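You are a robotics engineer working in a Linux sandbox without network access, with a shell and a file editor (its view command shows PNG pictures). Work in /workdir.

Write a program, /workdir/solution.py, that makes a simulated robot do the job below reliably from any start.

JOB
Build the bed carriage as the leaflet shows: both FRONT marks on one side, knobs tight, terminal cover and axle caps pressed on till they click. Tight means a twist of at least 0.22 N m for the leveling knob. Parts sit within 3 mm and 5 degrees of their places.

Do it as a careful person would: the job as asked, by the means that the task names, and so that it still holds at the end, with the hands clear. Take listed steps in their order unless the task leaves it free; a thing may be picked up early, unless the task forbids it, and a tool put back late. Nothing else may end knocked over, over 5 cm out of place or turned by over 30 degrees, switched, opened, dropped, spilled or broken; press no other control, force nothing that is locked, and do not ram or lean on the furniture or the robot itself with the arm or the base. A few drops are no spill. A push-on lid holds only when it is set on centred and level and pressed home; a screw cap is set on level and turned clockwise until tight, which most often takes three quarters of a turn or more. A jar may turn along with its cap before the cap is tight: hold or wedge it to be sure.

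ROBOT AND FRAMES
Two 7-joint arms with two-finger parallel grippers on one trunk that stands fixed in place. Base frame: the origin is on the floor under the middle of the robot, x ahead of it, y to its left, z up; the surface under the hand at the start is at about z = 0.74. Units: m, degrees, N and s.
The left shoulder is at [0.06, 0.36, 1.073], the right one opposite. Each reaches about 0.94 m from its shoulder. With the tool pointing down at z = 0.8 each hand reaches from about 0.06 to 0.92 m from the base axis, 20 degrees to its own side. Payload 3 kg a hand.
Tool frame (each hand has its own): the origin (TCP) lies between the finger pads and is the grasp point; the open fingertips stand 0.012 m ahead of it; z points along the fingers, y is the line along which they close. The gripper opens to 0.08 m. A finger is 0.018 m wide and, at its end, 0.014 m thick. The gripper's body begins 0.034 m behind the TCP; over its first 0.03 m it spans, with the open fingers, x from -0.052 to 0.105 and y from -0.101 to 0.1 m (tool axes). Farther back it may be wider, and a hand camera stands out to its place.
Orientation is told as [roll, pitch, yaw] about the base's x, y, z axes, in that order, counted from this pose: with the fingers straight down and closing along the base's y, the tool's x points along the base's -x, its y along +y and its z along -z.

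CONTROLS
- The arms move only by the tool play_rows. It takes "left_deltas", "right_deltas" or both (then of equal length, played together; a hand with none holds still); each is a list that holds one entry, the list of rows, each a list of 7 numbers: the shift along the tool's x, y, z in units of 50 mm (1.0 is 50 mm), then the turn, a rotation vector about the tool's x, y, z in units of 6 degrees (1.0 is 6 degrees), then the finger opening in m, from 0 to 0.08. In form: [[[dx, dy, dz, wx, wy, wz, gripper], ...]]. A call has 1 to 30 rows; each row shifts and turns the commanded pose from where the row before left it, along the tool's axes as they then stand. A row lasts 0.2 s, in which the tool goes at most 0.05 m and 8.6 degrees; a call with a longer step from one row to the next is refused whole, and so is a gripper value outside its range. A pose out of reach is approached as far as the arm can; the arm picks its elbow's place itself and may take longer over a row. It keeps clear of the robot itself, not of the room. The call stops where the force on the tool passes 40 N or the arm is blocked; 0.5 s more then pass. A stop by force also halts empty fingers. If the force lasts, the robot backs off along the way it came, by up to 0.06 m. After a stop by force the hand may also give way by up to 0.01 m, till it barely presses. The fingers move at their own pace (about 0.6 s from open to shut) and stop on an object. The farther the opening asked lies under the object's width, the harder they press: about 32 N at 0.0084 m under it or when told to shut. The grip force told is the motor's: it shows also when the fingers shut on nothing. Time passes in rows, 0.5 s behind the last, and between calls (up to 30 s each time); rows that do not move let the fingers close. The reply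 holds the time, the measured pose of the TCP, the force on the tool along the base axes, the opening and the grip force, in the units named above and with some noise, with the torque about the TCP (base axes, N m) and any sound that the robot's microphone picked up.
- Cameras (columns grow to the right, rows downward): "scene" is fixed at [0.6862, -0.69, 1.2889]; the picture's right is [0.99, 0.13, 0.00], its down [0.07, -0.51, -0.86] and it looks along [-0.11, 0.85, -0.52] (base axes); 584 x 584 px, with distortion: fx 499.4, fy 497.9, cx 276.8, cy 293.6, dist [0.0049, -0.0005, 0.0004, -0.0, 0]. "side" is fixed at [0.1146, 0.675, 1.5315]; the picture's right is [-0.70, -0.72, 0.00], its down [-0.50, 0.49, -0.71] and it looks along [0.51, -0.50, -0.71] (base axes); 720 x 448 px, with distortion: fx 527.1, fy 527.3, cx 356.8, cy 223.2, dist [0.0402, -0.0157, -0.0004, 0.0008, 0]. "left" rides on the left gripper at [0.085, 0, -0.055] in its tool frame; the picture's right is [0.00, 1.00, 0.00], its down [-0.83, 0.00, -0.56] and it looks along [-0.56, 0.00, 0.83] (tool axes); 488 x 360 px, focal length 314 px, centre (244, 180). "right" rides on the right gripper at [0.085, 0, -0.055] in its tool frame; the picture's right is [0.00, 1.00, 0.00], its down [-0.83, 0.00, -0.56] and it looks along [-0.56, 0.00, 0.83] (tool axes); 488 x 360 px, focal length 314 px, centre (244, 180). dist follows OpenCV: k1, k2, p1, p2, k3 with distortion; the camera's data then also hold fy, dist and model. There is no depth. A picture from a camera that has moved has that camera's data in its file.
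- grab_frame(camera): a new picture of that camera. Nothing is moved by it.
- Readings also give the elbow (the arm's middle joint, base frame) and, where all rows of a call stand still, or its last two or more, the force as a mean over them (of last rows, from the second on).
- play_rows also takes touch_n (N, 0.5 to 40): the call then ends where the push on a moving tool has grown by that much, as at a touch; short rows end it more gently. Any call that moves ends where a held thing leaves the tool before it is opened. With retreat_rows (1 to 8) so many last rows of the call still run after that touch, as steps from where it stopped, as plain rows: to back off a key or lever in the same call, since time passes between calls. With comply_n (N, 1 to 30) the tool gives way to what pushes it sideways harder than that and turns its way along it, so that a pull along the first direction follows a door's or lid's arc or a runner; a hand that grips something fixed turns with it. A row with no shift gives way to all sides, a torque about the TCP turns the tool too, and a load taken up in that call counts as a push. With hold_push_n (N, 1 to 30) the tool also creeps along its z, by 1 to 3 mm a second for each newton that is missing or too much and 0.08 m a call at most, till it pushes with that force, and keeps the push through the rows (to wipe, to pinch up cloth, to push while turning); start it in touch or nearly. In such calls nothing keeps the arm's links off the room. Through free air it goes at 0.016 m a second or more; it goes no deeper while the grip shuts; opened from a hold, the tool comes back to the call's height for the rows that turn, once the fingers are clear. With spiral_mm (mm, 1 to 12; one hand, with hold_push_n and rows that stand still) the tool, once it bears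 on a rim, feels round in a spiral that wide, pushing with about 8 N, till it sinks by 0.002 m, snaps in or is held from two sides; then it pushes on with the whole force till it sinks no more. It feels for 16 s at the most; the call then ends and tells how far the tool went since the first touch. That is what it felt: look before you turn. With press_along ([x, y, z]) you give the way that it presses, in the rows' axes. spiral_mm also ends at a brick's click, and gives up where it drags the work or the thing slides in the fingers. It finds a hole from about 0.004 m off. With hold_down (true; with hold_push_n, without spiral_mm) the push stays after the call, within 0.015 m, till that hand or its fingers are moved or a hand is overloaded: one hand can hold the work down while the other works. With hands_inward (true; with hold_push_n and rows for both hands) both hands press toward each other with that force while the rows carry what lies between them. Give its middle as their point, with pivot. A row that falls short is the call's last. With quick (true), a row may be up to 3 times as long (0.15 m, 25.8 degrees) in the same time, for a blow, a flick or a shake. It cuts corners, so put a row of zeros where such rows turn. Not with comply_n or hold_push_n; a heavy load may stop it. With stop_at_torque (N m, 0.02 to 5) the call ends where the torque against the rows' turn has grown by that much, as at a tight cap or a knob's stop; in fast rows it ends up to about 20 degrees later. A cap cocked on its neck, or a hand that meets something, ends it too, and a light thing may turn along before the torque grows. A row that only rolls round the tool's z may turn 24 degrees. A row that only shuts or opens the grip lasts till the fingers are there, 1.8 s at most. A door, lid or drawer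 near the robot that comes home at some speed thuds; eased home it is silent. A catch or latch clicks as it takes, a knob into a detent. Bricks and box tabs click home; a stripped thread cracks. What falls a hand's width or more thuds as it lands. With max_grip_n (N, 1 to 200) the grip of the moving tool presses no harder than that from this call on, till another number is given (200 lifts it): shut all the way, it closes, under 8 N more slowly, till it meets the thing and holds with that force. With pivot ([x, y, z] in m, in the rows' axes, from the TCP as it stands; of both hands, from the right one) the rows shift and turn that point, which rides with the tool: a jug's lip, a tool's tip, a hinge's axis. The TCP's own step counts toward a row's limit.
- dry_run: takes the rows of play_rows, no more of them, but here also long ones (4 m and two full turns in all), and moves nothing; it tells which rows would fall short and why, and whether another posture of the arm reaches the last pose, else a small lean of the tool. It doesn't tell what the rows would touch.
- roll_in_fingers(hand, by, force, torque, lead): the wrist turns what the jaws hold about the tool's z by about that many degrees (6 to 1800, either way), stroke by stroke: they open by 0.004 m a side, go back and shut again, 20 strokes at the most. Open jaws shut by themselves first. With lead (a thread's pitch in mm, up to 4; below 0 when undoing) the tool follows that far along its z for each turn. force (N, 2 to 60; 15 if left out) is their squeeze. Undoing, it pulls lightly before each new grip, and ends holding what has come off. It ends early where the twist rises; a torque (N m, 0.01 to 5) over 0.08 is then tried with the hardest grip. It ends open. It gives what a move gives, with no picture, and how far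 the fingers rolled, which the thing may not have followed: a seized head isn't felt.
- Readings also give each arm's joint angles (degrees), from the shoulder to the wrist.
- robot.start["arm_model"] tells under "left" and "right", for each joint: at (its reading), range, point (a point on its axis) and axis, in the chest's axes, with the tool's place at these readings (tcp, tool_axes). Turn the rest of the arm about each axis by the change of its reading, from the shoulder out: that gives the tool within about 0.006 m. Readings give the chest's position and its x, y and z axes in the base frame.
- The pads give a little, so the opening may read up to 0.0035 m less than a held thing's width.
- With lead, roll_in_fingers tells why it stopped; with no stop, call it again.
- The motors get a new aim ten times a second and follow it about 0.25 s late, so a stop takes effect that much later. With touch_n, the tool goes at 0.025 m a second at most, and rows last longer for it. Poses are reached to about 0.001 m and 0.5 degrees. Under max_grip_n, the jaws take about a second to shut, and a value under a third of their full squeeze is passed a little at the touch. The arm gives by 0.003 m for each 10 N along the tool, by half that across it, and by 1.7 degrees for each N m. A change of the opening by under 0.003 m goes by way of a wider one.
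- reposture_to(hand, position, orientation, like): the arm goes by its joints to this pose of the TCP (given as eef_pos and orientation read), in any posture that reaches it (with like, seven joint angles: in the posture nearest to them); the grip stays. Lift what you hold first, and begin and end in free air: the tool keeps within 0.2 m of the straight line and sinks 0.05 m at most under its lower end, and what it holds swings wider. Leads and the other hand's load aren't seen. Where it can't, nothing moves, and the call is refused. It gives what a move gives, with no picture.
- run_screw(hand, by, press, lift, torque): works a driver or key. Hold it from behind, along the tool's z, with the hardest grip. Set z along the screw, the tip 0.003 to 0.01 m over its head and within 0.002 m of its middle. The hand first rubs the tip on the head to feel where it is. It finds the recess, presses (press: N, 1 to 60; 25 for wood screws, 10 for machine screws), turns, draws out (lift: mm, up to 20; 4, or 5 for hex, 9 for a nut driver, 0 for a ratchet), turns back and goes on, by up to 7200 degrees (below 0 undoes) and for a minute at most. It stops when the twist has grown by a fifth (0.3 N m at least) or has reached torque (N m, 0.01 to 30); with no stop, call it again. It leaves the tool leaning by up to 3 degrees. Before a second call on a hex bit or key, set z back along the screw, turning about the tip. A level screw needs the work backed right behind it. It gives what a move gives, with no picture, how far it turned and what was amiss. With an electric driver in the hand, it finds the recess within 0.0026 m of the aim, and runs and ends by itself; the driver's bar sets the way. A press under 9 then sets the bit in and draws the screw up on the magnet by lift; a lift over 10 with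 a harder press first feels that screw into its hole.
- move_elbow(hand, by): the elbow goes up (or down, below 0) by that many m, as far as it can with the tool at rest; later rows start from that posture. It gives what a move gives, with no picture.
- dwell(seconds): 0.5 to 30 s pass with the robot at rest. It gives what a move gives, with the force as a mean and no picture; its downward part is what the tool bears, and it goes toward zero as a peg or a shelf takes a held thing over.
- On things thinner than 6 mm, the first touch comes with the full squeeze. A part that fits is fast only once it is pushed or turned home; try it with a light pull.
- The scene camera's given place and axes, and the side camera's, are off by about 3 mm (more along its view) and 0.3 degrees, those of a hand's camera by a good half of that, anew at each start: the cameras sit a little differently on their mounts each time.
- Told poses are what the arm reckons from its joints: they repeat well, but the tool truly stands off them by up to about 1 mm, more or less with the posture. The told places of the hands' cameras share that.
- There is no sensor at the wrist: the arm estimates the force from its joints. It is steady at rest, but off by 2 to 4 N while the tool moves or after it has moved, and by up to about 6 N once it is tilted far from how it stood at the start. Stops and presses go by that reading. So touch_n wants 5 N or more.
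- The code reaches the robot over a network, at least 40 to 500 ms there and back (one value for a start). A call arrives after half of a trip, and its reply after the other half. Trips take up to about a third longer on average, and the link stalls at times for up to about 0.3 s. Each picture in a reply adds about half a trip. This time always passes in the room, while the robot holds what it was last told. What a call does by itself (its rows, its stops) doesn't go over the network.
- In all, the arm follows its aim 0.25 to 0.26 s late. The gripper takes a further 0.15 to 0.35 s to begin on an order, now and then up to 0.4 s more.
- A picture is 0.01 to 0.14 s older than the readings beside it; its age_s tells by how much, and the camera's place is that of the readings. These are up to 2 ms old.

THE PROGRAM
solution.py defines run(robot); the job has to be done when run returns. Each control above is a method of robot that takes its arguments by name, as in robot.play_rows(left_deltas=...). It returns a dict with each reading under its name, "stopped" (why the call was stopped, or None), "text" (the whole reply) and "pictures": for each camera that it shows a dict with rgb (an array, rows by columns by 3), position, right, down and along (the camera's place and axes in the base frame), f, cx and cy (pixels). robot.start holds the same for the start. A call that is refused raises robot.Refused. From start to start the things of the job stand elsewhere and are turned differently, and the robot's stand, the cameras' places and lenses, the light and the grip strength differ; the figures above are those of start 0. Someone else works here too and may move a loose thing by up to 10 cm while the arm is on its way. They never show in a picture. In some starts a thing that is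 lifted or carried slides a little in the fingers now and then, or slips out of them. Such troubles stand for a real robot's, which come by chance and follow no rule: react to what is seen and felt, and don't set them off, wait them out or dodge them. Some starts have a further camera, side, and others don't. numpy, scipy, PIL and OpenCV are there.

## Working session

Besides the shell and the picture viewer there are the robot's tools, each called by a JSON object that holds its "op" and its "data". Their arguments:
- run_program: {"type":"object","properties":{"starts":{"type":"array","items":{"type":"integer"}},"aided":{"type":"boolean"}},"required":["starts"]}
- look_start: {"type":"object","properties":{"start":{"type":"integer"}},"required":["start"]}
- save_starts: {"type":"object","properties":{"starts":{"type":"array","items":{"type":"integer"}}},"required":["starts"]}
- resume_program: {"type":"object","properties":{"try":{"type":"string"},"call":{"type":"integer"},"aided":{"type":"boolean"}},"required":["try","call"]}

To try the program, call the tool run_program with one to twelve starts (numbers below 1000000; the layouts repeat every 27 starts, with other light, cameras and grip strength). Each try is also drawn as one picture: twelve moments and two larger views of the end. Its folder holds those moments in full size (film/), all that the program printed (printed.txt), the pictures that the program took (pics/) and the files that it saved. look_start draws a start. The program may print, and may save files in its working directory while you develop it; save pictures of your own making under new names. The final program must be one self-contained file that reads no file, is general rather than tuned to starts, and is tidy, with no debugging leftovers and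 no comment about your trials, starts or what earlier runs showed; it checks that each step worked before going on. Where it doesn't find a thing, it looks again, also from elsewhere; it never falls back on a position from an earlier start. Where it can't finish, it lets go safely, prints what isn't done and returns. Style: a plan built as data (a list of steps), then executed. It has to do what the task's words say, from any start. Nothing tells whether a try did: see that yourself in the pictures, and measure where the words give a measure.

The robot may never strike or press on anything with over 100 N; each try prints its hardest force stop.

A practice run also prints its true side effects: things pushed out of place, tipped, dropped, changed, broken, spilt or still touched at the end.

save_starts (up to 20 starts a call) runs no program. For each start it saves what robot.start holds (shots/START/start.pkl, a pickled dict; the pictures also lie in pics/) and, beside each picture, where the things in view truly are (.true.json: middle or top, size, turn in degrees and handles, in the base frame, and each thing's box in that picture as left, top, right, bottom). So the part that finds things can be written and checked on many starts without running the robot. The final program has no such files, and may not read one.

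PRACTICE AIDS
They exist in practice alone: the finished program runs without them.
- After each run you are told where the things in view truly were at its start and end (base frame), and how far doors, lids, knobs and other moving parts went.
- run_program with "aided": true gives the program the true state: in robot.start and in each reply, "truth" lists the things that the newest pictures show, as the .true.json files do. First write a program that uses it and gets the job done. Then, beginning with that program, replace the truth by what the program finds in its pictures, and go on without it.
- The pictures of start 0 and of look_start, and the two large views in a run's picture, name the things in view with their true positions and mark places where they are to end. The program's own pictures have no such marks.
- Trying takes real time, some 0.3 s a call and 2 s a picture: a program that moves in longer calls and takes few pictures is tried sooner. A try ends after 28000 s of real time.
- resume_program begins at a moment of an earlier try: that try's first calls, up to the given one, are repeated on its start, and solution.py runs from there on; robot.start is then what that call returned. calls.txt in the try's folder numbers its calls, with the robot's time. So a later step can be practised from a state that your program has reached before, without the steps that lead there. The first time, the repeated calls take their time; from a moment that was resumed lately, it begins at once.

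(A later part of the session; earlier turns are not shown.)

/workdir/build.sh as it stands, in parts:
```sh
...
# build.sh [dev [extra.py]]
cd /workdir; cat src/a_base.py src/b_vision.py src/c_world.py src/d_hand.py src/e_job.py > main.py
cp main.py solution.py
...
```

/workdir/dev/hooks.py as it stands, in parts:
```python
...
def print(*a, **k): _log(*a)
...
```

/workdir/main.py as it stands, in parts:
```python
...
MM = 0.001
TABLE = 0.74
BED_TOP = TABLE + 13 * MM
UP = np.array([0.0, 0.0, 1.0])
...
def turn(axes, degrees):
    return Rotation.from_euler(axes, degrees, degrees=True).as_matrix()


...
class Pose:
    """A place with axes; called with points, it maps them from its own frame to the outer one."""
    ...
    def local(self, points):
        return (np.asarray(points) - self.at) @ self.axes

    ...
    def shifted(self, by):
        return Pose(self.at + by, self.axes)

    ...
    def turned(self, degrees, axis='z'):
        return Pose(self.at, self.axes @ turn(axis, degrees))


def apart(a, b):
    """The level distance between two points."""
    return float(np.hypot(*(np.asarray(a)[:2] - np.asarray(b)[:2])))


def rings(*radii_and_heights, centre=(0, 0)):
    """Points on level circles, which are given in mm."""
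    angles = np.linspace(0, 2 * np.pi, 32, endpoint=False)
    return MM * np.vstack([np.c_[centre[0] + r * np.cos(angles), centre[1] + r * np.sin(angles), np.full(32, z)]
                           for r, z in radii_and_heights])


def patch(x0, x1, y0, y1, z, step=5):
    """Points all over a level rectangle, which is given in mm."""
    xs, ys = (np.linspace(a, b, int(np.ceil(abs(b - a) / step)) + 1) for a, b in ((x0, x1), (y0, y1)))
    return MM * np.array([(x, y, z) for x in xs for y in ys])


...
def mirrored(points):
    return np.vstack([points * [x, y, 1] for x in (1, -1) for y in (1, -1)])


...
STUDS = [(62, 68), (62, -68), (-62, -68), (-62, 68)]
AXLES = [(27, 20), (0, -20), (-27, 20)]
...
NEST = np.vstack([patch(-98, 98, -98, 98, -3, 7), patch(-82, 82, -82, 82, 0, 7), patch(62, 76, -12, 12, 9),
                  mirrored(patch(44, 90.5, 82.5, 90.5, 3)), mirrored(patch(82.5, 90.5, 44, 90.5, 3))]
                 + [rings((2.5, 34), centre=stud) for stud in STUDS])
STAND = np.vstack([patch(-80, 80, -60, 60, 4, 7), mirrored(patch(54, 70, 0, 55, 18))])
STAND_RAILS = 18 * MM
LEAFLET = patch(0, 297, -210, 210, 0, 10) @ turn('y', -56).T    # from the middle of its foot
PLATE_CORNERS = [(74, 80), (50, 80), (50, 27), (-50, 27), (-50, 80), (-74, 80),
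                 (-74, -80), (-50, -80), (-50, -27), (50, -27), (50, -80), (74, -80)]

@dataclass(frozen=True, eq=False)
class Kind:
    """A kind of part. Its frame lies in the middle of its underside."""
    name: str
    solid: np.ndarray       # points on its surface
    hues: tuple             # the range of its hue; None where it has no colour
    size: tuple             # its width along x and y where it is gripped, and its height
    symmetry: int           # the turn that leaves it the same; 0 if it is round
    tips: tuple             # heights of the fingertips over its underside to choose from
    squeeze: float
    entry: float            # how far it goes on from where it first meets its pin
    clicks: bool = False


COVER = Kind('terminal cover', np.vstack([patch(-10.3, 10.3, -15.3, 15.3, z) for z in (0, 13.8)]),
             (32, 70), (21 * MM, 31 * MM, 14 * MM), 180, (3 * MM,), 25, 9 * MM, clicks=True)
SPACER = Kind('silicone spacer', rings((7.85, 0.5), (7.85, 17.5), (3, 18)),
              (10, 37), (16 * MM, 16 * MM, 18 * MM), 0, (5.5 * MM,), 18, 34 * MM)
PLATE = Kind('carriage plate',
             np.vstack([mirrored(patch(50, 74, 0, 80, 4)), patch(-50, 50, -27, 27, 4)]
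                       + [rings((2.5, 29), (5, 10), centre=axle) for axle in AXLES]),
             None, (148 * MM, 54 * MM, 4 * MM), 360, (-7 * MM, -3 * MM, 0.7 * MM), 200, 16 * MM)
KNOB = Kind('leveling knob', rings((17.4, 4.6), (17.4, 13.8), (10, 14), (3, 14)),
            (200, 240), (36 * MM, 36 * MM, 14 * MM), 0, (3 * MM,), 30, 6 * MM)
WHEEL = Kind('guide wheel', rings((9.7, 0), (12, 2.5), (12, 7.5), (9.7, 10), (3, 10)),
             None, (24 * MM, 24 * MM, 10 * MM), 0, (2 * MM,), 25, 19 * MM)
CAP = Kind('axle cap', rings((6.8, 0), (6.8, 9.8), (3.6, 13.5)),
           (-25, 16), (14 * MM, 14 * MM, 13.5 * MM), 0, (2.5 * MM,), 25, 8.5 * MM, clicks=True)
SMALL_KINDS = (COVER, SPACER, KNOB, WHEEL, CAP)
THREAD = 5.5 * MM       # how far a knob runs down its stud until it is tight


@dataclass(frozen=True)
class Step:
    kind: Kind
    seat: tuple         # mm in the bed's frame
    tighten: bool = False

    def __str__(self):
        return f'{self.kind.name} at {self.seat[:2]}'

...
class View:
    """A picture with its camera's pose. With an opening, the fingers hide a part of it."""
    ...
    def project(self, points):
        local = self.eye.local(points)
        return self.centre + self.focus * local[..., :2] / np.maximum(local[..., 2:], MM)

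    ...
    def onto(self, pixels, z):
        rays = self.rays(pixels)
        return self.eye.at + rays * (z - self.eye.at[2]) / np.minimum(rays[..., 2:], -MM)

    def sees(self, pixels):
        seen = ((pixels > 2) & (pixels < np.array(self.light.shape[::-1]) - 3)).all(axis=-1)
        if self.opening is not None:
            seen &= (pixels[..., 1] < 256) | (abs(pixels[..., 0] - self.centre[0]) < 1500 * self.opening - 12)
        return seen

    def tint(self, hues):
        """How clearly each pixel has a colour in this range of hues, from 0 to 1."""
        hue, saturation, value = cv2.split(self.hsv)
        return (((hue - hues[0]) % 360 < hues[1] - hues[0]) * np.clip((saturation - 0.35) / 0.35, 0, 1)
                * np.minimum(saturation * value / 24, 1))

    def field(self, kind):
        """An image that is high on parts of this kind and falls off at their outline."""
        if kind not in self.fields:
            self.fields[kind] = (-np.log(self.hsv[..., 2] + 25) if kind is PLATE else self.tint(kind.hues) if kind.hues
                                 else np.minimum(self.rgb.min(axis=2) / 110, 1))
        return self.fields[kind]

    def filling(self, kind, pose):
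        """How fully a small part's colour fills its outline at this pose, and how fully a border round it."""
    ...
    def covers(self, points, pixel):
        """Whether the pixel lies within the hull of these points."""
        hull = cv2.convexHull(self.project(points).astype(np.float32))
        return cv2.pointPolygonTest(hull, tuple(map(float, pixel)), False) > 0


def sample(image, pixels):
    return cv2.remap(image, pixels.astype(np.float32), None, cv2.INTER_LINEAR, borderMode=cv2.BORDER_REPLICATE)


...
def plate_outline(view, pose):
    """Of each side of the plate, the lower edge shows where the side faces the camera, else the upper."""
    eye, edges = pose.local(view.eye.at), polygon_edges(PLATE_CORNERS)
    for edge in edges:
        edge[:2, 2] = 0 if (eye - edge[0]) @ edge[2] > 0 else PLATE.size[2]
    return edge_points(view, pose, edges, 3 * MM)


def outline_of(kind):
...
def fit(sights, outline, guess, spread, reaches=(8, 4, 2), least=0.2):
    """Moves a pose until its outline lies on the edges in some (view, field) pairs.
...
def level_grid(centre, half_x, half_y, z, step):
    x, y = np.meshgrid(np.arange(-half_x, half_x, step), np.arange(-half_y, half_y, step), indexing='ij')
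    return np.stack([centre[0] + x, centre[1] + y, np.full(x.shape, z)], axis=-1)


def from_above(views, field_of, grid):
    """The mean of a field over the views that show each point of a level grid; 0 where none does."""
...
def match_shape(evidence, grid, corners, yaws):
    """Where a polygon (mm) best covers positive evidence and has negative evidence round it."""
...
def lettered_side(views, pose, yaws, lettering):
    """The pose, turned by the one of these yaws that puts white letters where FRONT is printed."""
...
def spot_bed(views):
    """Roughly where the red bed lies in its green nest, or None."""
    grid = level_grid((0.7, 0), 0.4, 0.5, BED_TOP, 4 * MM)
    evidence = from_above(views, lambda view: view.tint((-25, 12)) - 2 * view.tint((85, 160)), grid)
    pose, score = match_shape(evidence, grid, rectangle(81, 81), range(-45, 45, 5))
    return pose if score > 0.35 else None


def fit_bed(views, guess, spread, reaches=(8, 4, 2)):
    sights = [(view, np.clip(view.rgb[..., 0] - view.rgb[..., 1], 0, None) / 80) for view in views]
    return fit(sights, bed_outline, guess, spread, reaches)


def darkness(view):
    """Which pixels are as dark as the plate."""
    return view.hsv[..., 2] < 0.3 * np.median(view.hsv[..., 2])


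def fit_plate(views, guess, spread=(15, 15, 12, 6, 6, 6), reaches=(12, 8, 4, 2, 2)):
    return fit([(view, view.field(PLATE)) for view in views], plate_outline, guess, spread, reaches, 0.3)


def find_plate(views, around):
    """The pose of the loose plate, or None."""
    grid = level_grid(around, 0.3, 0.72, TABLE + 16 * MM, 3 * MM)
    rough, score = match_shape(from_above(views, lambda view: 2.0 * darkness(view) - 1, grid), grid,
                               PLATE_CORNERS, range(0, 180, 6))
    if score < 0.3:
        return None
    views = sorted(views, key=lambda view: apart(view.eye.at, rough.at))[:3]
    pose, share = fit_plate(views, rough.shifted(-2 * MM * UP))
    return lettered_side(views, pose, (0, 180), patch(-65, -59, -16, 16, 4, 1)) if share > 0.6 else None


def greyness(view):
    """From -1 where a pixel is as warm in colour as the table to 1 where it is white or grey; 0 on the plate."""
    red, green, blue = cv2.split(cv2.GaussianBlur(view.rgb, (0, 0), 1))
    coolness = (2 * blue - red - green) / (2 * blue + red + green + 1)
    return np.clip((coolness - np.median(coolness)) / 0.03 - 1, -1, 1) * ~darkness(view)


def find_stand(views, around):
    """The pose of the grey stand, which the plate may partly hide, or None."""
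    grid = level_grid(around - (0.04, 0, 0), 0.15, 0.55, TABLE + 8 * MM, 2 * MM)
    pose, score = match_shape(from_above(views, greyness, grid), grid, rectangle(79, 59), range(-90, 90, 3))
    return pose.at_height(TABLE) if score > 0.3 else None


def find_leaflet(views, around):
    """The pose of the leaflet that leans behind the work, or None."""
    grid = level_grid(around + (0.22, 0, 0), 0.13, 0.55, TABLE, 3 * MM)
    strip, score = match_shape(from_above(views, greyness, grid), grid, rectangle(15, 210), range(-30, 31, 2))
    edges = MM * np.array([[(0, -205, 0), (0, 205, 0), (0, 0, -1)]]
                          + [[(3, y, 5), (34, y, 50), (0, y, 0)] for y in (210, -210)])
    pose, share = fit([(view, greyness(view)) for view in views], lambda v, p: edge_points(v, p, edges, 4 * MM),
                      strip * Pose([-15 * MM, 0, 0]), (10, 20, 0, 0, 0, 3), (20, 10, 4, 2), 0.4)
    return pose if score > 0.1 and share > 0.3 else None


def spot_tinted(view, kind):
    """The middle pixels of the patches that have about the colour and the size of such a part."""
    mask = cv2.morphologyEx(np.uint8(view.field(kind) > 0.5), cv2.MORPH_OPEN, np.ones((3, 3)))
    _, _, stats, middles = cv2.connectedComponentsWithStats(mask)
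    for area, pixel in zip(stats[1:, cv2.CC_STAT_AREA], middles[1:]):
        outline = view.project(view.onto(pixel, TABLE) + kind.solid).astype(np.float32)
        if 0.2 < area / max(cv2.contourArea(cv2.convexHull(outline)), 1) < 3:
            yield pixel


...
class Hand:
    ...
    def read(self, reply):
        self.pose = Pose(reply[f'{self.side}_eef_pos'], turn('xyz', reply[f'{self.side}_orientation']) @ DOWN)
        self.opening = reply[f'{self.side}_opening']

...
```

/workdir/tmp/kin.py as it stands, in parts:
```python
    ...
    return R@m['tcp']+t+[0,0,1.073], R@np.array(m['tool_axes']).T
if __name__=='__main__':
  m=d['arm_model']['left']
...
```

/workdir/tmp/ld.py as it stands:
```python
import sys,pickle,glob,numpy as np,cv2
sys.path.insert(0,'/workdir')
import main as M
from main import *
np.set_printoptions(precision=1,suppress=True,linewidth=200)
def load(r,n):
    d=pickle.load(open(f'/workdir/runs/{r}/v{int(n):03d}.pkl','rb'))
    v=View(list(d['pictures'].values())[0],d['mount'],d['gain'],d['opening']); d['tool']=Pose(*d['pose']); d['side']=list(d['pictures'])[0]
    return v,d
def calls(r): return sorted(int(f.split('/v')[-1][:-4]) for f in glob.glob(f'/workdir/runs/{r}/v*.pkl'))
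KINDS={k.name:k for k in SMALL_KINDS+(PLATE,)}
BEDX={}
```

```bash
cd /workdir && cp -r src src_v1 && python3 - <<'E'
# ---------------- a_base
p='src/a_base.py'; s=open(p).read()
a=s.index('@dataclass(frozen=True, eq=False)\nclass Kind')
s=s[:a]+'''@dataclass(frozen=True, eq=False)
class Kind:
    """A kind of part. Its frame lies in the middle of its underside; its numbers are in mm."""
    name: str
    solid: np.ndarray       # points on its surface
    hues: tuple             # the range of its hue; None where it has no colour
    size: tuple             # its width along x and y where it is gripped, and the height of its middle
    symmetry: int           # the turn that leaves it the same; 0 if it is round
    tips: tuple             # heights of the fingertips over its underside to choose from
    shifts: tuple           # how far off its middle it may be gripped
    squeeze: float
    entry: float            # how far it goes on from where it first meets its pin
    mark: float = None      # the radius at which its underside looks unlike its top; None if both are alike
    clicks: bool = False

    @property
    def middle(self):
        return self.size[2] * MM * UP


COVER = Kind('terminal cover', np.vstack([patch(-10.3, 10.3, -15.3, 15.3, z) for z in (0, 13.8)]), (32, 70),
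             (21, 31, 7), 180, tips=(3, 7), shifts=(4, 8, 12), squeeze=25, entry=9, mark=5, clicks=True)
SPACER = Kind('silicone spacer', rings((7.85, 0.3), (7.85, 17.7), (3, 18)), (10, 37),
              (16, 16, 9), 0, tips=(5.5, 10), shifts=(3, 6), squeeze=18, entry=34)
PLATE = Kind('carriage plate', np.vstack([mirrored(patch(50, 74, 0, 80, 4)), patch(-50, 50, -27, 27, 4)]
                                         + [rings((2.5, 29), (5, 10), centre=axle) for axle in AXLES]), None,
             (148, 54, 2), 360, tips=(-7, -3, 0.7), shifts=(12, 24), squeeze=200, entry=16)
KNOB = Kind('leveling knob', rings((17.4, 4.6), (17.4, 13.8), (10, 14), (3, 14)), (200, 240),
            (36, 36, 9.2), 0, tips=(3, 7), shifts=(3, 6), squeeze=30, entry=6, mark=4.5)
WHEEL = Kind('guide wheel', rings((9.7, 0), (12, 2.5), (12, 7.5), (9.7, 10), (3, 10)), None,
             (24, 24, 5), 0, tips=(2.5, 5), shifts=(3, 6), squeeze=25, entry=19)
CAP = Kind('axle cap', rings((6.8, 0), (6.8, 9.8), (3.6, 13.5)), (-25, 16),
           (14, 14, 6), 0, tips=(2.5, 5), shifts=(3, 6), squeeze=25, entry=8.5, mark=1, clicks=True)
SMALL_KINDS = (COVER, SPACER, KNOB, WHEEL, CAP)
THREAD = 5.5 * MM       # how far a knob runs down its stud until it is tight


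@dataclass(frozen=True)
class Step:
    action: str         # the method of Builder that carries it out
    kind: Kind
    seat: tuple         # mm in the bed's frame

    def __str__(self):
        return f'{self.action} the {self.kind.name} at {self.seat[:2]}'


PLAN = ([Step('mount', COVER, (69, 0, 0))]
        + [Step('mount', SPACER, (*stud, 0)) for stud in STUDS]
        + [Step('mount', PLATE, (0, 0, 18))]
        + [Step(action, KNOB, (*stud, 28)) for stud in STUDS for action in ('mount', 'tighten')]
        + [Step('mount', WHEEL, (*axle, 28)) for axle in AXLES]
        + [Step('mount', CAP, (*axle, 38.5)) for axle in AXLES])
'''
s=s.replace('''def rings(''','''def angle(a, b):
    """The angle between two directions."""
    return np.degrees(np.arctan2(np.linalg.norm(np.cross(a, b)), a @ b))


def rings(''',1)
open(p,'w').write(s)

# ---------------- b_vision
p='src/b_vision.py'; s=open(p).read()
s=s.replace("> 0 else PLATE.size[2]","> 0 else 4 * MM")
s=s.replace('''            self.fields[kind] = (-np.log(self.hsv[..., 2] + 25) if kind is PLATE else self.tint(kind.hues) if kind.hues
                                 else np.minimum(self.rgb.min(axis=2) / 110, 1))
''','''            self.fields[kind] = (-np.log(self.hsv[..., 2] + 25) if kind is PLATE
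                                 else self.whiteness() if kind is WHEEL else self.tint(kind.hues))
''')
s=s.replace('''    def field(self, kind):''','''    def coolness(self):
        red, green, blue = cv2.split(cv2.GaussianBlur(self.rgb, (0, 0), 1))
        return (2 * blue - red - green) / (2 * blue + red + green + 1)

    def darkness(self):
        """Which pixels are as dark as the plate."""
        return self.hsv[..., 2] < 0.3 * np.median(self.hsv[..., 2])

    def greyness(self):
        """From -1 where a pixel is as warm in colour as the table to 1 where it is white or grey; 0 on the plate."""
        coolness = self.coolness()
        return np.clip((coolness - np.median(coolness)) / 0.03 - 1, -1, 1) * ~self.darkness()

    def whiteness(self):
        """How clearly each pixel is light and cooler in colour than the table near it, from 0 to 1."""
        width = int(0.08 * self.focus / (self.eye.at[2] - TABLE)) | 1
        plain = np.float32((self.hsv[..., 1] < 0.4) & (self.light > 0.55 * np.median(self.light)))
        coolness = self.coolness()
        total, weight = (cv2.blur(image, (width, width)) for image in (plain * coolness, plain))
        return plain * np.clip((coolness - (total - 0.005) / (weight + 0.05)) / 0.04, 0, 1)

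    def field(self, kind):''')
a=s.index('def darkness(view)'); b=s.index('def fit_plate(')
s=s[:a]+s[b:]
a=s.index('def greyness(view)'); b=s.index('def find_stand(')
s=s[:a]+s[b:]
s=s.replace("2.0 * darkness(view) - 1","2.0 * view.darkness() - 1").replace("from_above(views, greyness, grid)","from_above(views, View.greyness, grid)").replace("(view, greyness(view))","(view, view.greyness())")
a=s.index('def find_plate('); b=s.index('def find_stand(')
s=s[:a]+'''def find_plate(views, around):
    """The pose of the loose plate, or None."""
    grids = [level_grid(around, 0.3, 0.72, TABLE + height * MM, 3 * MM) for height in (8, 20, 32, 46)]
    rough, score = max((match_shape(from_above(views, lambda view: 2.0 * view.darkness() - 1, grid), grid,
                                    PLATE_CORNERS, range(0, 180, 6)) for grid in grids), key=lambda match: match[1])
    if score < 0.3:
        return None
    views = sorted(views, key=lambda view: apart(view.eye.at, rough.at))[:3]
    pose, share = max((fit_plate(views, rough.shifted(-PLATE.middle).turned(tilt, axis))
                       for tilt, axis in [(0, 'x'), *product((12, -12), 'xy')]), key=lambda result: result[1])
    return lettered_side(views, pose, (0, 180), patch(-65, -59, -16, 16, 4, 1)) if share > 0.6 else None


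'''+s[b:]
a=s.index('def spot_tinted(')
s=s[:a]+'''def spot_patches(view, kind, masks):
    """The middle pixels of the patches that have about the colour and size of such a part, outside some hulls."""
    shown = np.uint8(view.field(kind) > 0.5)
    for points in masks:
        cv2.fillConvexPoly(shown, cv2.convexHull(np.int32(np.clip(view.project(points), -9999, 9999))), 0)
    width = int(3 * MM * view.focus / (view.eye.at[2] - TABLE)) | 1
    _, _, stats, middles = cv2.connectedComponentsWithStats(cv2.morphologyEx(shown, cv2.MORPH_OPEN, np.ones((width,) * 2)))
    patches = []
    for (left, top, across, down, area), pixel in zip(stats[1:], middles[1:]):
        outline = view.project(view.onto(pixel, TABLE) + kind.solid).astype(np.float32)
        if (0.22 < area / max(cv2.contourArea(cv2.convexHull(outline)), 1) < 3
                and view.sees(np.array([(left, top), (left, top + down), (left + across, top + down)])).all()):
            patches.append(pixel)
    return patches


def fit_small(views, kind, guess, spread):
    """Like fit, for a small part; the figure that it returns also tells how well the part's colour fills it."""
    pose, share = fit([(view, view.field(kind)) for view in views], outline_of(kind), guess, spread)
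    return pose, (share + np.mean([np.subtract(*view.filling(kind, pose)) for view in views])) / 2


def underside_shows(view, kind, pose):
    """From 1 where the part's underside is seen as it should be at this pose to -1 where its top is; else 0."""
    facing = 1 - angle(-pose.axes[:, 2], view.eye.at - pose.at) / 80
    if kind.mark is None or facing <= 0:
        return 0.0
    mark, body = (view.project(pose(points))[None] for points in (rings((kind.mark, 0)), kind.solid * (0.85, 0.85, 1)))
    value = view.hsv[..., 2]
    unlike = (sample(view.field(kind), mark) < 0.5) | (sample(value, mark) < 0.65 * np.percentile(sample(value, body), 70))
    return min(1.0, 3 * facing) * (2 * unlike.mean() - 1)


def make_out(views, pixels, kind):
    """The pose of a small part that lies anyhow, from its middle pixel in several views; or None."""
    rays = [view.rays(pixel) for view, pixel in zip(views, pixels)]
    across = [np.eye(3) - np.outer(ray, ray) / (ray @ ray) for ray in rays]
    middle = np.linalg.solve(sum(across), sum(m @ view.eye.at for m, view in zip(across, views)))

    def placed(yaw, tilt, spin):
        axes = turn('ZYZ', [yaw, tilt, spin])
        return Pose(middle - axes @ kind.middle, axes)

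    def judge(pose, quality):
        return quality + 0.3 * np.mean([underside_shows(view, kind, pose) for view in views])

    results = []
    for tilt in (0, 35, 90, 145, 180)[:3 if kind.mark is None else 5]:
        guesses = [placed(yaw, tilt, spin) for yaw in range(0, 360 if tilt % 180 or kind.symmetry else 1, 20)
                   for spin in range(0, kind.symmetry or 1, 90)]
        guesses.sort(key=lambda pose: -judge(pose, np.mean([np.subtract(*view.filling(kind, pose)) for view in views])))
        for guess in guesses[:4]:
            rests = tilt % 90 == 0
            upright = abs(guess.axes[2]) > 0.99
            pose, quality = fit_small(views, kind, guess, (5, 5, 5, *(upright * 15 if rests else (15, 15, 15))))
            results.append((judge(pose, quality) + 0.06 * rests, quality, pose))
    _, quality, pose = max(results, key=lambda result: result[0])
    return pose if quality > 0.5 else None
'''
open(p,'w').write(s)
E
cat > src/c_world.py <<'E'


# ---------------------------------------------------------------- what lies where

@dataclass(eq=False)
class Thing:
    kind: Kind
    pose: Pose
    known: bool = True      # how it lies has been made out
    distance: float = 1.0   # from the camera that saw it best

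    @property
    def middle(self):
        return self.pose(self.kind.middle)

    @property
    def tilt(self):
        return angle(self.pose.axes[:, 2], UP)

    def points(self, scale=1.0):
        return self.pose(self.kind.middle + scale * (self.kind.solid - self.kind.middle))


class Bench:
    """What is known of the table: the fixtures, the loose parts and those already mounted."""

    def __init__(self, bed):
        self.bed = bed
        self.stand = None
        self.leaflet = None
        self.ground = bed(NEST)     # points that are known to lie over the table
        self.loose = []
        self.mounted = {}           # by their seats

    def seat(self, step):
        return self.bed * Pose(MM * np.array(step.seat))

    def parts(self, kind):
        return [thing for thing in self.loose if thing.kind is kind]

    def wanted(self, kind):
        """How many parts of this kind are still to be mounted."""
        return len({step.seat for step in PLAN if step.kind is kind} - set(self.mounted))

    def tall_things(self):
        return self.leaflet.shifted([-4 * MM, 0, 0])(LEAFLET) if self.leaflet else np.zeros((0, 3))

    def obstacles(self, but=None):
        """Points on and under all that a hand has to keep clear of."""
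        things = [thing for thing in self.loose + list(self.mounted.values()) if thing is not but]
        tops = np.vstack([self.bed(NEST), self.tall_things()] + ([self.stand(STAND)] if self.stand else [])
                         + [thing.points() for thing in things])
        below = np.vstack([tops[::2] - depth * MM * UP for depth in (18, 36, 54)])
        return np.vstack([tops, below[below[:, 2] > BED_TOP + 3 * MM]])

    def patches(self, view, kind):
        """The middle pixels of what may be loose parts of a small kind."""
        masks = [thing.points(1.3) for thing in self.mounted.values() if thing.kind is kind]
        masks += [self.leaflet(LEAFLET)] if self.leaflet else []
        masks += [self.bed(patch(-84, 84, -84, 84, 0, 168))] if kind is CAP else []
        masks += [self.stand(STAND)] if kind is WHEEL and self.stand else []
        return [pixel for pixel in spot_patches(view, kind, masks)
                if (abs(view.onto(pixel, TABLE) - self.bed.at)[:2] < (0.34, 0.66)).all()]

    def notice(self, view):
        """Brings the small loose parts up to date from a picture, and returns those that it shows well."""
        seen = []
        for kind in filter(self.wanted, SMALL_KINDS):
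            missed = self.parts(kind)
            for pixel in self.patches(view, kind):
                thing = next((thing for thing in missed if view.covers(thing.points(1.2), pixel)), None)
                if thing:
                    missed.remove(thing)
                else:
                    thing = Thing(kind, Pose(view.onto(pixel, TABLE + kind.middle[2]) - kind.middle), known=False)
                    self.loose.append(thing)
                if self.update(thing, view):
                    seen.append(thing)
            self.loose = [thing for thing in self.loose if not (thing in missed and self.shows(view, thing))]
        return seen

    @staticmethod
    def update(thing, view):
        """Corrects a thing's place from a picture; returns whether the picture shows it as it is thought to lie."""
        kind, level = thing.kind, abs(thing.pose.axes[2]) > 0.99
        spread = (*(7 * ~level), *(25 * level * (1, 1, bool(kind.symmetry)))) if level.any() else (2, 2, 2, 0, 0, 0)
        pose, quality = max((fit_small([view], kind, thing.pose.turned(yaw), spread) for yaw
                             in range(0, 1 if thing.known else kind.symmetry or 1, 45)), key=lambda result: result[1])
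        distance = np.linalg.norm(pose.at - view.eye.at)
        if quality > 0.5 and distance < max(thing.distance, 0.2):
            thing.pose, thing.distance = pose, distance
        return quality > 0.5

    def shows(self, view, thing):
        """Whether this thing would have to be seen in a picture."""
        blinds = [self.bed(NEST)] + [other.points() for other in self.parts(PLATE) + list(self.mounted.values())]
        return (np.linalg.norm(thing.pose.at - view.eye.at) < 0.2 and view.sees(view.project(thing.points(1.4))).all()
                and not any(view.covers(points, view.project(thing.middle)) for points in blinds))

    def free_places(self, thing, near):
        """Poses at which a part can be set down upright with room round it, the nearest to a point first."""
        obstacles = self.obstacles(but=thing)
        places = []
        if thing.kind is PLATE and self.stand:
            others = np.vstack([self.bed(NEST)] + [other.points() for other in self.loose if other is not thing])
            for y, yaw in product((0, 20, -20, 35), (0, 180)):
                place = (self.stand * Pose([0, y * MM, STAND_RAILS])).turned(yaw)
                if (abs(place.local(others)[:, :2]) > (0.09, 0.095)).any(axis=1).all():
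                    places.append(place)
        ground = cv2.convexHull(np.float32(self.ground[:, :2]))
        room = np.array([0.095, 0.1]) if thing.kind is PLATE else np.array([0.045, 0.045])
        grid = level_grid(self.bed.at, 0.25, 0.55, TABLE, 0.015).reshape(-1, 3)
        for at in sorted(grid, key=lambda at: apart(at, near)):
            place = Pose(at, self.bed.axes)
            if (cv2.pointPolygonTest(ground, tuple(at[:2]), True) > room[0] - 0.04
                    and all(apart(at, other.at) > 0.03 for other in places)
                    and (abs(place.local(obstacles)[:, :2]) > room).any(axis=1).all()):
                places.append(place)
                if len(places) >= 16:
                    break
        return places
E
cat > tmp/t7.py <<'E'
# detection on sweeps and hovers against truth
from ld import *
import os,re,time
def bench_of(r):
    vs=[load(r,n) for n in calls(r)[:6]]; views=sorted([v for v,d in vs],key=lambda v:-v.eye.at[1])
    b=Bench(spot_bed(views)); b.bed,_=fit_bed(views[1:-1],b.bed,(8,8,0,0,0,4)); b.bed=lettered_side(views,b.bed,(0,90,180,270),np.vstack([patch(-63,-57,y,y+18,0,1) for y in (22,-40)]))
    b.leaflet=find_leaflet(views,b.bed.at); b.stand=find_stand(views,b.bed.at)
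    T={}
    for v,d in vs:
        for t in d['truth']: T[(t['name'],tuple(np.round(t['centre'],2)))]=t
    return b,views,list(T.values())
if __name__=='__main__':
  for r in sys.argv[1:] or sorted(x for x in os.listdir('/workdir/runs') if x.startswith(('011','012'))):
    b,views,T=bench_of(r); t0=time.time()
    P=find_plate(views,b.bed.at); t1=time.time(); b.loose=[Thing(PLATE,P)]
    seen=set(t for v in views for t in b.notice(v))
    out=[]
    for t in T:
        if t['name'] not in KINDS: continue
        k=KINDS[t['name']]; c=[x for x in b.parts(k) if apart(x.pose.at,t['centre'])<.006]
        if len(c)!=1 or (c[0] not in seen and k is not PLATE): out.append(f"MISS {k.name} {t['centre']} {len(c)}")
    for x in b.loose:
        if not any(t['name']==x.kind.name and apart(x.pose.at,t['centre'])<.006 for t in T): out.append(f"FP {x.kind.name} {(x.pose.at-b.bed.at)*1e3} {x in seen}")
    print(r,round(t1-t0,1),round(time.time()-t1,1),*out,sep='\n    ' if out else ' ')
E
cat src/a_base.py src/b_vision.py src/c_world.py > main.py; cd tmp; python3 t7.py
```

```text
011_start0
    1.1
    0.4
    MISS silicone spacer [0.646, 0.54, 0.749] 0
    FP guide wheel [ 61.6 327.1 -13. ] False
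    FP guide wheel [ 79.8  51.3 -13. ] False
    FP guide wheel [-53.4 -83.6 -13. ] False
    FP guide wheel [ 80.8 -84.6 -13. ] False
    FP guide wheel [ 79.  -69.8 -13. ] False
    FP guide wheel [ 77.8  76.1 -13. ] False
    FP guide wheel [-55.2  87.1 -13. ] False
    FP guide wheel [-55.8 -48.9 -13. ] False
    FP guide wheel [ 76.6 -48.8 -13. ] False
    FP guide wheel [  73.9 -653.3  -13. ] False
011_start1
    1.0
    0.4
    FP guide wheel [-189.8  640.6  -13. ] False
    FP guide wheel [ 79.1  51.5 -13. ] False
    FP guide wheel [-80.3 -22.  -13. ] False
    FP guide wheel [ 78.5 -83.5 -13. ] False
    FP guide wheel [ 79.9  77.2 -13. ] False
    FP guide wheel [ 79.  -59.3 -13. ] False
    FP guide wheel [ 263.1 -198.8  -13. ] False
    FP guide wheel [ 201.9 -175.8  -13. ] False
011_start2
    1.0
    0.4
    FP guide wheel [ 72.4 384.7 -13. ] False
    FP guide wheel [-117.4   59.3  -13. ] False
    FP guide wheel [-80.7 -52.6 -13. ] False
    FP guide wheel [ 79.   -4.1 -13. ] False
    FP guide wheel [ 79.1 -72.1 -13. ] False
    FP guide wheel [ 79.3  73.9 -13. ] False
    FP guide wheel [-53.8  86.3 -13. ] False
012_start4
    1.1
    0.5
    FP guide wheel [-93.3 442.1 -13. ] False
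    FP guide wheel [-186.6   88.6  -13. ] False
    FP guide wheel [-67.8  -8.5 -13. ] False
    FP guide wheel [-16.4 118.9 -13. ] False
    FP guide wheel [ 79.8 -16.9 -13. ] False
    FP guide wheel [-80.4   9.2 -13. ] False
    FP guide wheel [ 78.8  60.2 -13. ] False
    FP guide wheel [-80.8 -50.9 -13. ] False
    FP guide wheel [ 77.5 -71.7 -13. ] False
    FP guide wheel [-54.4  87.1 -13. ] False
    FP guide wheel [ 78.8  86.4 -13. ] False
    FP guide wheel [ 78.5 -49.7 -13. ] False
012_start5
    1.1
    0.4
    FP guide wheel [ 79.5  -6.1 -13. ] False
    FP guide wheel [ 78.4  74.8 -13. ] False
    FP guide wheel [ 78.7 -71.4 -13. ] False
    FP guide wheel [-54.2  87.  -13. ] False
    FP guide wheel [ 78.4 -49.3 -13. ] False
012_start6
    1.1
    0.4
    FP guide wheel [-53.6 -83.7 -13. ] False
    FP guide wheel [ 79.6 -83.3 -13. ] False
    FP guide wheel [ 79.   63.7 -13. ] False
    FP guide wheel [ 79.1  -5.2 -13. ] False
    FP guide wheel [ 91.7 284.2 -13. ] False
    FP guide wheel [ 91.4 222.7 -13. ] False
    FP guide wheel [ 80.  -59.4 -13. ] False
    FP guide wheel [ 83.4  90.6 -13. ] False
    FP guide wheel [ 228.8 -117.2  -13. ] False
012_start7
    1.1
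    0.4
    FP guide wheel [ 78.5  -4.2 -13. ] False
    FP guide wheel [ 80.9  75.1 -13. ] False
    FP guide wheel [-53.5  86.7 -13. ] False
    FP guide wheel [ 80.  -59.8 -13. ] False
012_start8
    1.1
    0.5
    FP terminal cover [309.5 496.1 -13. ] False
    FP terminal cover [313.9 468.3 -13. ] False
    FP guide wheel [-188.3  636.5  -13. ] False
    FP guide wheel [-182.6   93.8  -13. ] False
    FP guide wheel [-114.    71.1  -13. ] False
    FP guide wheel [-113.8  117.3  -13. ] False
    FP guide wheel [ 77.  -13.8 -13. ] False
    FP guide wheel [108.  214.7 -13. ] False
    FP guide wheel [ 77.7  62.8 -13. ] False
    FP guide wheel [ 79.2 -70.5 -13. ] False
    FP guide wheel [-52.1  88.  -13. ] False
    FP guide wheel [ 81.5  87.6 -13. ] False
    FP guide wheel [ 81.8   5.8 -13. ] False
    FP guide wheel [-52.7 -49.  -13. ] False
    FP guide wheel [ 80.7 -49.2 -13. ] False
012_start9
    1.1
    0.4
    FP guide wheel [ 77.5  75.1 -13. ] False
    FP guide wheel [-53.5  86.9 -13. ] False
    FP guide wheel [ 78.1 -60.1 -13. ] False
```

```bash
cd /workdir && ls -la . src src_v1 dev tmp | head -120 && cat build.sh && wc -l src/*.py src_v1/*.py
```

```text
.:
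total 144
drwxr-xr-x 11 agent agent  4096 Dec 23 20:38 .
drwxr-xr-x 22 root  root   4096 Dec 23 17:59 ..
drwxr-xr-x  2 agent agent  4096 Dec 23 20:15 __pycache__
-rwxr-xr-x  1 agent agent   276 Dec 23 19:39 build.sh
drwxr-xr-x  2 agent agent  4096 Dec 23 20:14 dev
-rw-r--r--  1 agent agent 30321 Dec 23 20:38 main.py
drwxr-xr-x  2 agent agent  4096 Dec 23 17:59 pics
drwxr-xr-x 24 agent agent  4096 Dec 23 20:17 runs
drwxr-xr-x 29 agent agent  4096 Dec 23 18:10 shots
-rw-r--r--  1 agent agent 58534 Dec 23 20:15 solution.py
drwxr-xr-x  2 agent agent  4096 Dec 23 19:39 src
drwxr-xr-x  2 agent agent  4096 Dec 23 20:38 src_v1
drwxr-xr-x  3 agent agent  4096 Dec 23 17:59 start0
drwxr-xr-x  2 agent agent  4096 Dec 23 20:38 tmp

dev:
total 36
drwxr-xr-x  2 agent agent 4096 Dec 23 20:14 .
drwxr-xr-x 11 agent agent 4096 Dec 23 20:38 ..
-rw-r--r--  1 agent agent 1675 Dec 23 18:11 base0.py
-rw-r--r--  1 agent agent 3007 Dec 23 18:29 base1.py
-rw-r--r--  1 agent agent  529 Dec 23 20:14 fast.py
-rw-r--r--  1 agent agent 5431 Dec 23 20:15 hooks.py
-rw-r--r--  1 agent agent  876 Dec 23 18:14 mont.py
-rw-r--r--  1 agent agent  720 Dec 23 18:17 util.py

src:
total 72
drwxr-xr-x  2 agent agent  4096 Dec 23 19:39 .
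drwxr-xr-x 11 agent agent  4096 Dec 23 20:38 ..
-rw-r--r--  1 agent agent  6720 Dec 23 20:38 a_base.py
-rw-r--r--  1 agent agent 17614 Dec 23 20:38 b_vision.py
-rw-r--r--  1 agent agent  5987 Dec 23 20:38 c_world.py
-rw-r--r--  1 agent agent 10900 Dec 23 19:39 d_hand.py
-rw-r--r--  1 agent agent 14965 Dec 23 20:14 e_job.py

src_v1:
total 68
drwxr-xr-x  2 agent agent  4096 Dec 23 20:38 .
drwxr-xr-x 11 agent agent  4096 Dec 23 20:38 ..
-rw-r--r--  1 agent agent  6070 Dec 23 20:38 a_base.py
-rw-r--r--  1 agent agent 15282 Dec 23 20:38 b_vision.py
-rw-r--r--  1 agent agent  5357 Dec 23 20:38 c_world.py
-rw-r--r--  1 agent agent 10900 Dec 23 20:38 d_hand.py
-rw-r--r--  1 agent agent 14965 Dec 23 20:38 e_job.py

tmp:
total 44136
drwxr-xr-x  2 agent agent    4096 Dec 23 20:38 .
drwxr-xr-x 11 agent agent    4096 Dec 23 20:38 ..
-rw-r--r--  1 agent agent 1333423 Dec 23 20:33 a.png
-rw-r--r--  1 agent agent 2540552 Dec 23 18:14 b.png
-rw-r--r--  1 agent agent    1326 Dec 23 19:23 c1.py
-rw-r--r--  1 agent agent     792 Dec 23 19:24 c2.py
-rw-r--r--  1 agent agent    1314 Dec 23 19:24 c3.py
-rw-r--r--  1 agent agent    1536 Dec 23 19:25 c4.py
-rw-r--r--  1 agent agent    1317 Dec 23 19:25 c5.py
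-rw-r--r--  1 agent agent    5747 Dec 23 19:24 core.py
-rw-r--r--  1 agent agent     733 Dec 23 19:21 f1.py
-rw-r--r--  1 agent agent    1353 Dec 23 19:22 f2.py
-rw-r--r--  1 agent agent    2497 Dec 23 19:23 f3.py
-rw-r--r--  1 agent agent     849 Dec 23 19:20 grip.py
-rw-r--r--  1 agent agent    1428 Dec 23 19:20 grip2.py
-rw-r--r--  1 agent agent    1023 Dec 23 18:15 kin.py
-rw-r--r--  1 agent agent   73853 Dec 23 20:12 l0.png
-rw-r--r--  1 agent agent   87588 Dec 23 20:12 l1.png
-rw-r--r--  1 agent agent   58635 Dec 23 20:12 l2.png
-rw-r--r--  1 agent agent  255305 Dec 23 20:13 l_010_1.png
-rw-r--r--  1 agent agent  227138 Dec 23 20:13 l_010_12.png
-rw-r--r--  1 agent agent  262687 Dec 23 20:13 l_010_16.png
-rw-r--r--  1 agent agent  249294 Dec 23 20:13 l_010_20.png
-rw-r--r--  1 agent agent  221370 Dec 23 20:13 l_010_3.png
-rw-r--r--  1 agent agent  263336 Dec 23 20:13 l_010_7.png
-rw-r--r--  1 agent agent  229694 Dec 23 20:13 l_011_start0.png
-rw-r--r--  1 agent agent  262311 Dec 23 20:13 l_011_start1.png
-rw-r--r--  1 agent agent  220851 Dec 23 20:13 l_011_start2.png
-rw-r--r--  1 agent agent     565 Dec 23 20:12 ld.py
-rw-r--r--  1 agent agent  157724 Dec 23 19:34 m1.png
-rw-r--r--  1 agent agent 2167307 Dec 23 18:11 m_left0.png
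-rw-r--r--  1 agent agent 2146506 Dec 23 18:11 m_left1.png
-rw-r--r--  1 agent agent 2170651 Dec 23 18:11 m_left2.png
-rw-r--r--  1 agent agent 2095192 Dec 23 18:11 m_right0.png
-rw-r--r--  1 agent agent 2178181 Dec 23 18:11 m_right1.png
-rw-r--r--  1 agent agent 2052255 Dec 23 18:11 m_right2.png
-rw-r--r--  1 agent agent 4563317 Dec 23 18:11 m_scene0.png
-rw-r--r--  1 agent agent 4274389 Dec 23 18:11 m_scene1.png
-rw-r--r--  1 agent agent 4194556 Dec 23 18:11 m_scene2.png
-rw-r--r--  1 agent agent 4261483 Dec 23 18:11 m_side0.png
-rw-r--r--  1 agent agent 4309290 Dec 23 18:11 m_side1.png
-rw-r--r--  1 agent agent 4139093 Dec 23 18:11 m_side2.png
-rw-r--r--  1 agent agent    1050 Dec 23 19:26 o1.py
-rw-r--r--  1 agent agent    1080 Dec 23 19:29 o2.py
-rw-r--r--  1 agent agent    2012 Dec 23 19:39 plan1.py
-rw-r--r--  1 agent agent    3953 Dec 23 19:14 pnp.py
-rw-r--r--  1 agent agent    1346 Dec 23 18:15 reach.py
-rwxr-xr-x  1 agent agent     272 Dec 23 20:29 sum.sh
-rw-r--r--  1 agent agent     561 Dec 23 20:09 sv.py
-rw-r--r--  1 agent agent    2605 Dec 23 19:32 t1.py
-rw-r--r--  1 agent agent    1356 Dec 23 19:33 t2.py
-rw-r--r--  1 agent agent     973 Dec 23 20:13 t3.py
-rw-r--r--  1 agent agent     861 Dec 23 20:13 t4.py
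-rw-r--r--  1 agent agent     695 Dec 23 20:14 t5.py
-rw-r--r--  1 agent agent    1053 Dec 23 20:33 t6.py
-rw-r--r--  1 agent agent    1453 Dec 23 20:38 t7.py
-rw-r--r--  1 agent agent     935 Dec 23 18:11 tr.py
#!/bin/bash
# build.sh [dev [extra.py]]
cd /workdir; cat src/a_base.py src/b_vision.py src/c_world.py src/d_hand.py src/e_job.py > main.py
cp main.py solution.py
if [ "$1" = dev ]; then cat dev/hooks.py $2 >> solution.py; fi
python3 -m py_compile solution.py && wc -l main.py
   162 src/a_base.py
   333 src/b_vision.py
   121 src/c_world.py
   242 src/d_hand.py
   303 src/e_job.py
   153 src_v1/a_base.py
   294 src_v1/b_vision.py
   108 src_v1/c_world.py
   242 src_v1/d_hand.py
   303 src_v1/e_job.py
  2261 total
```

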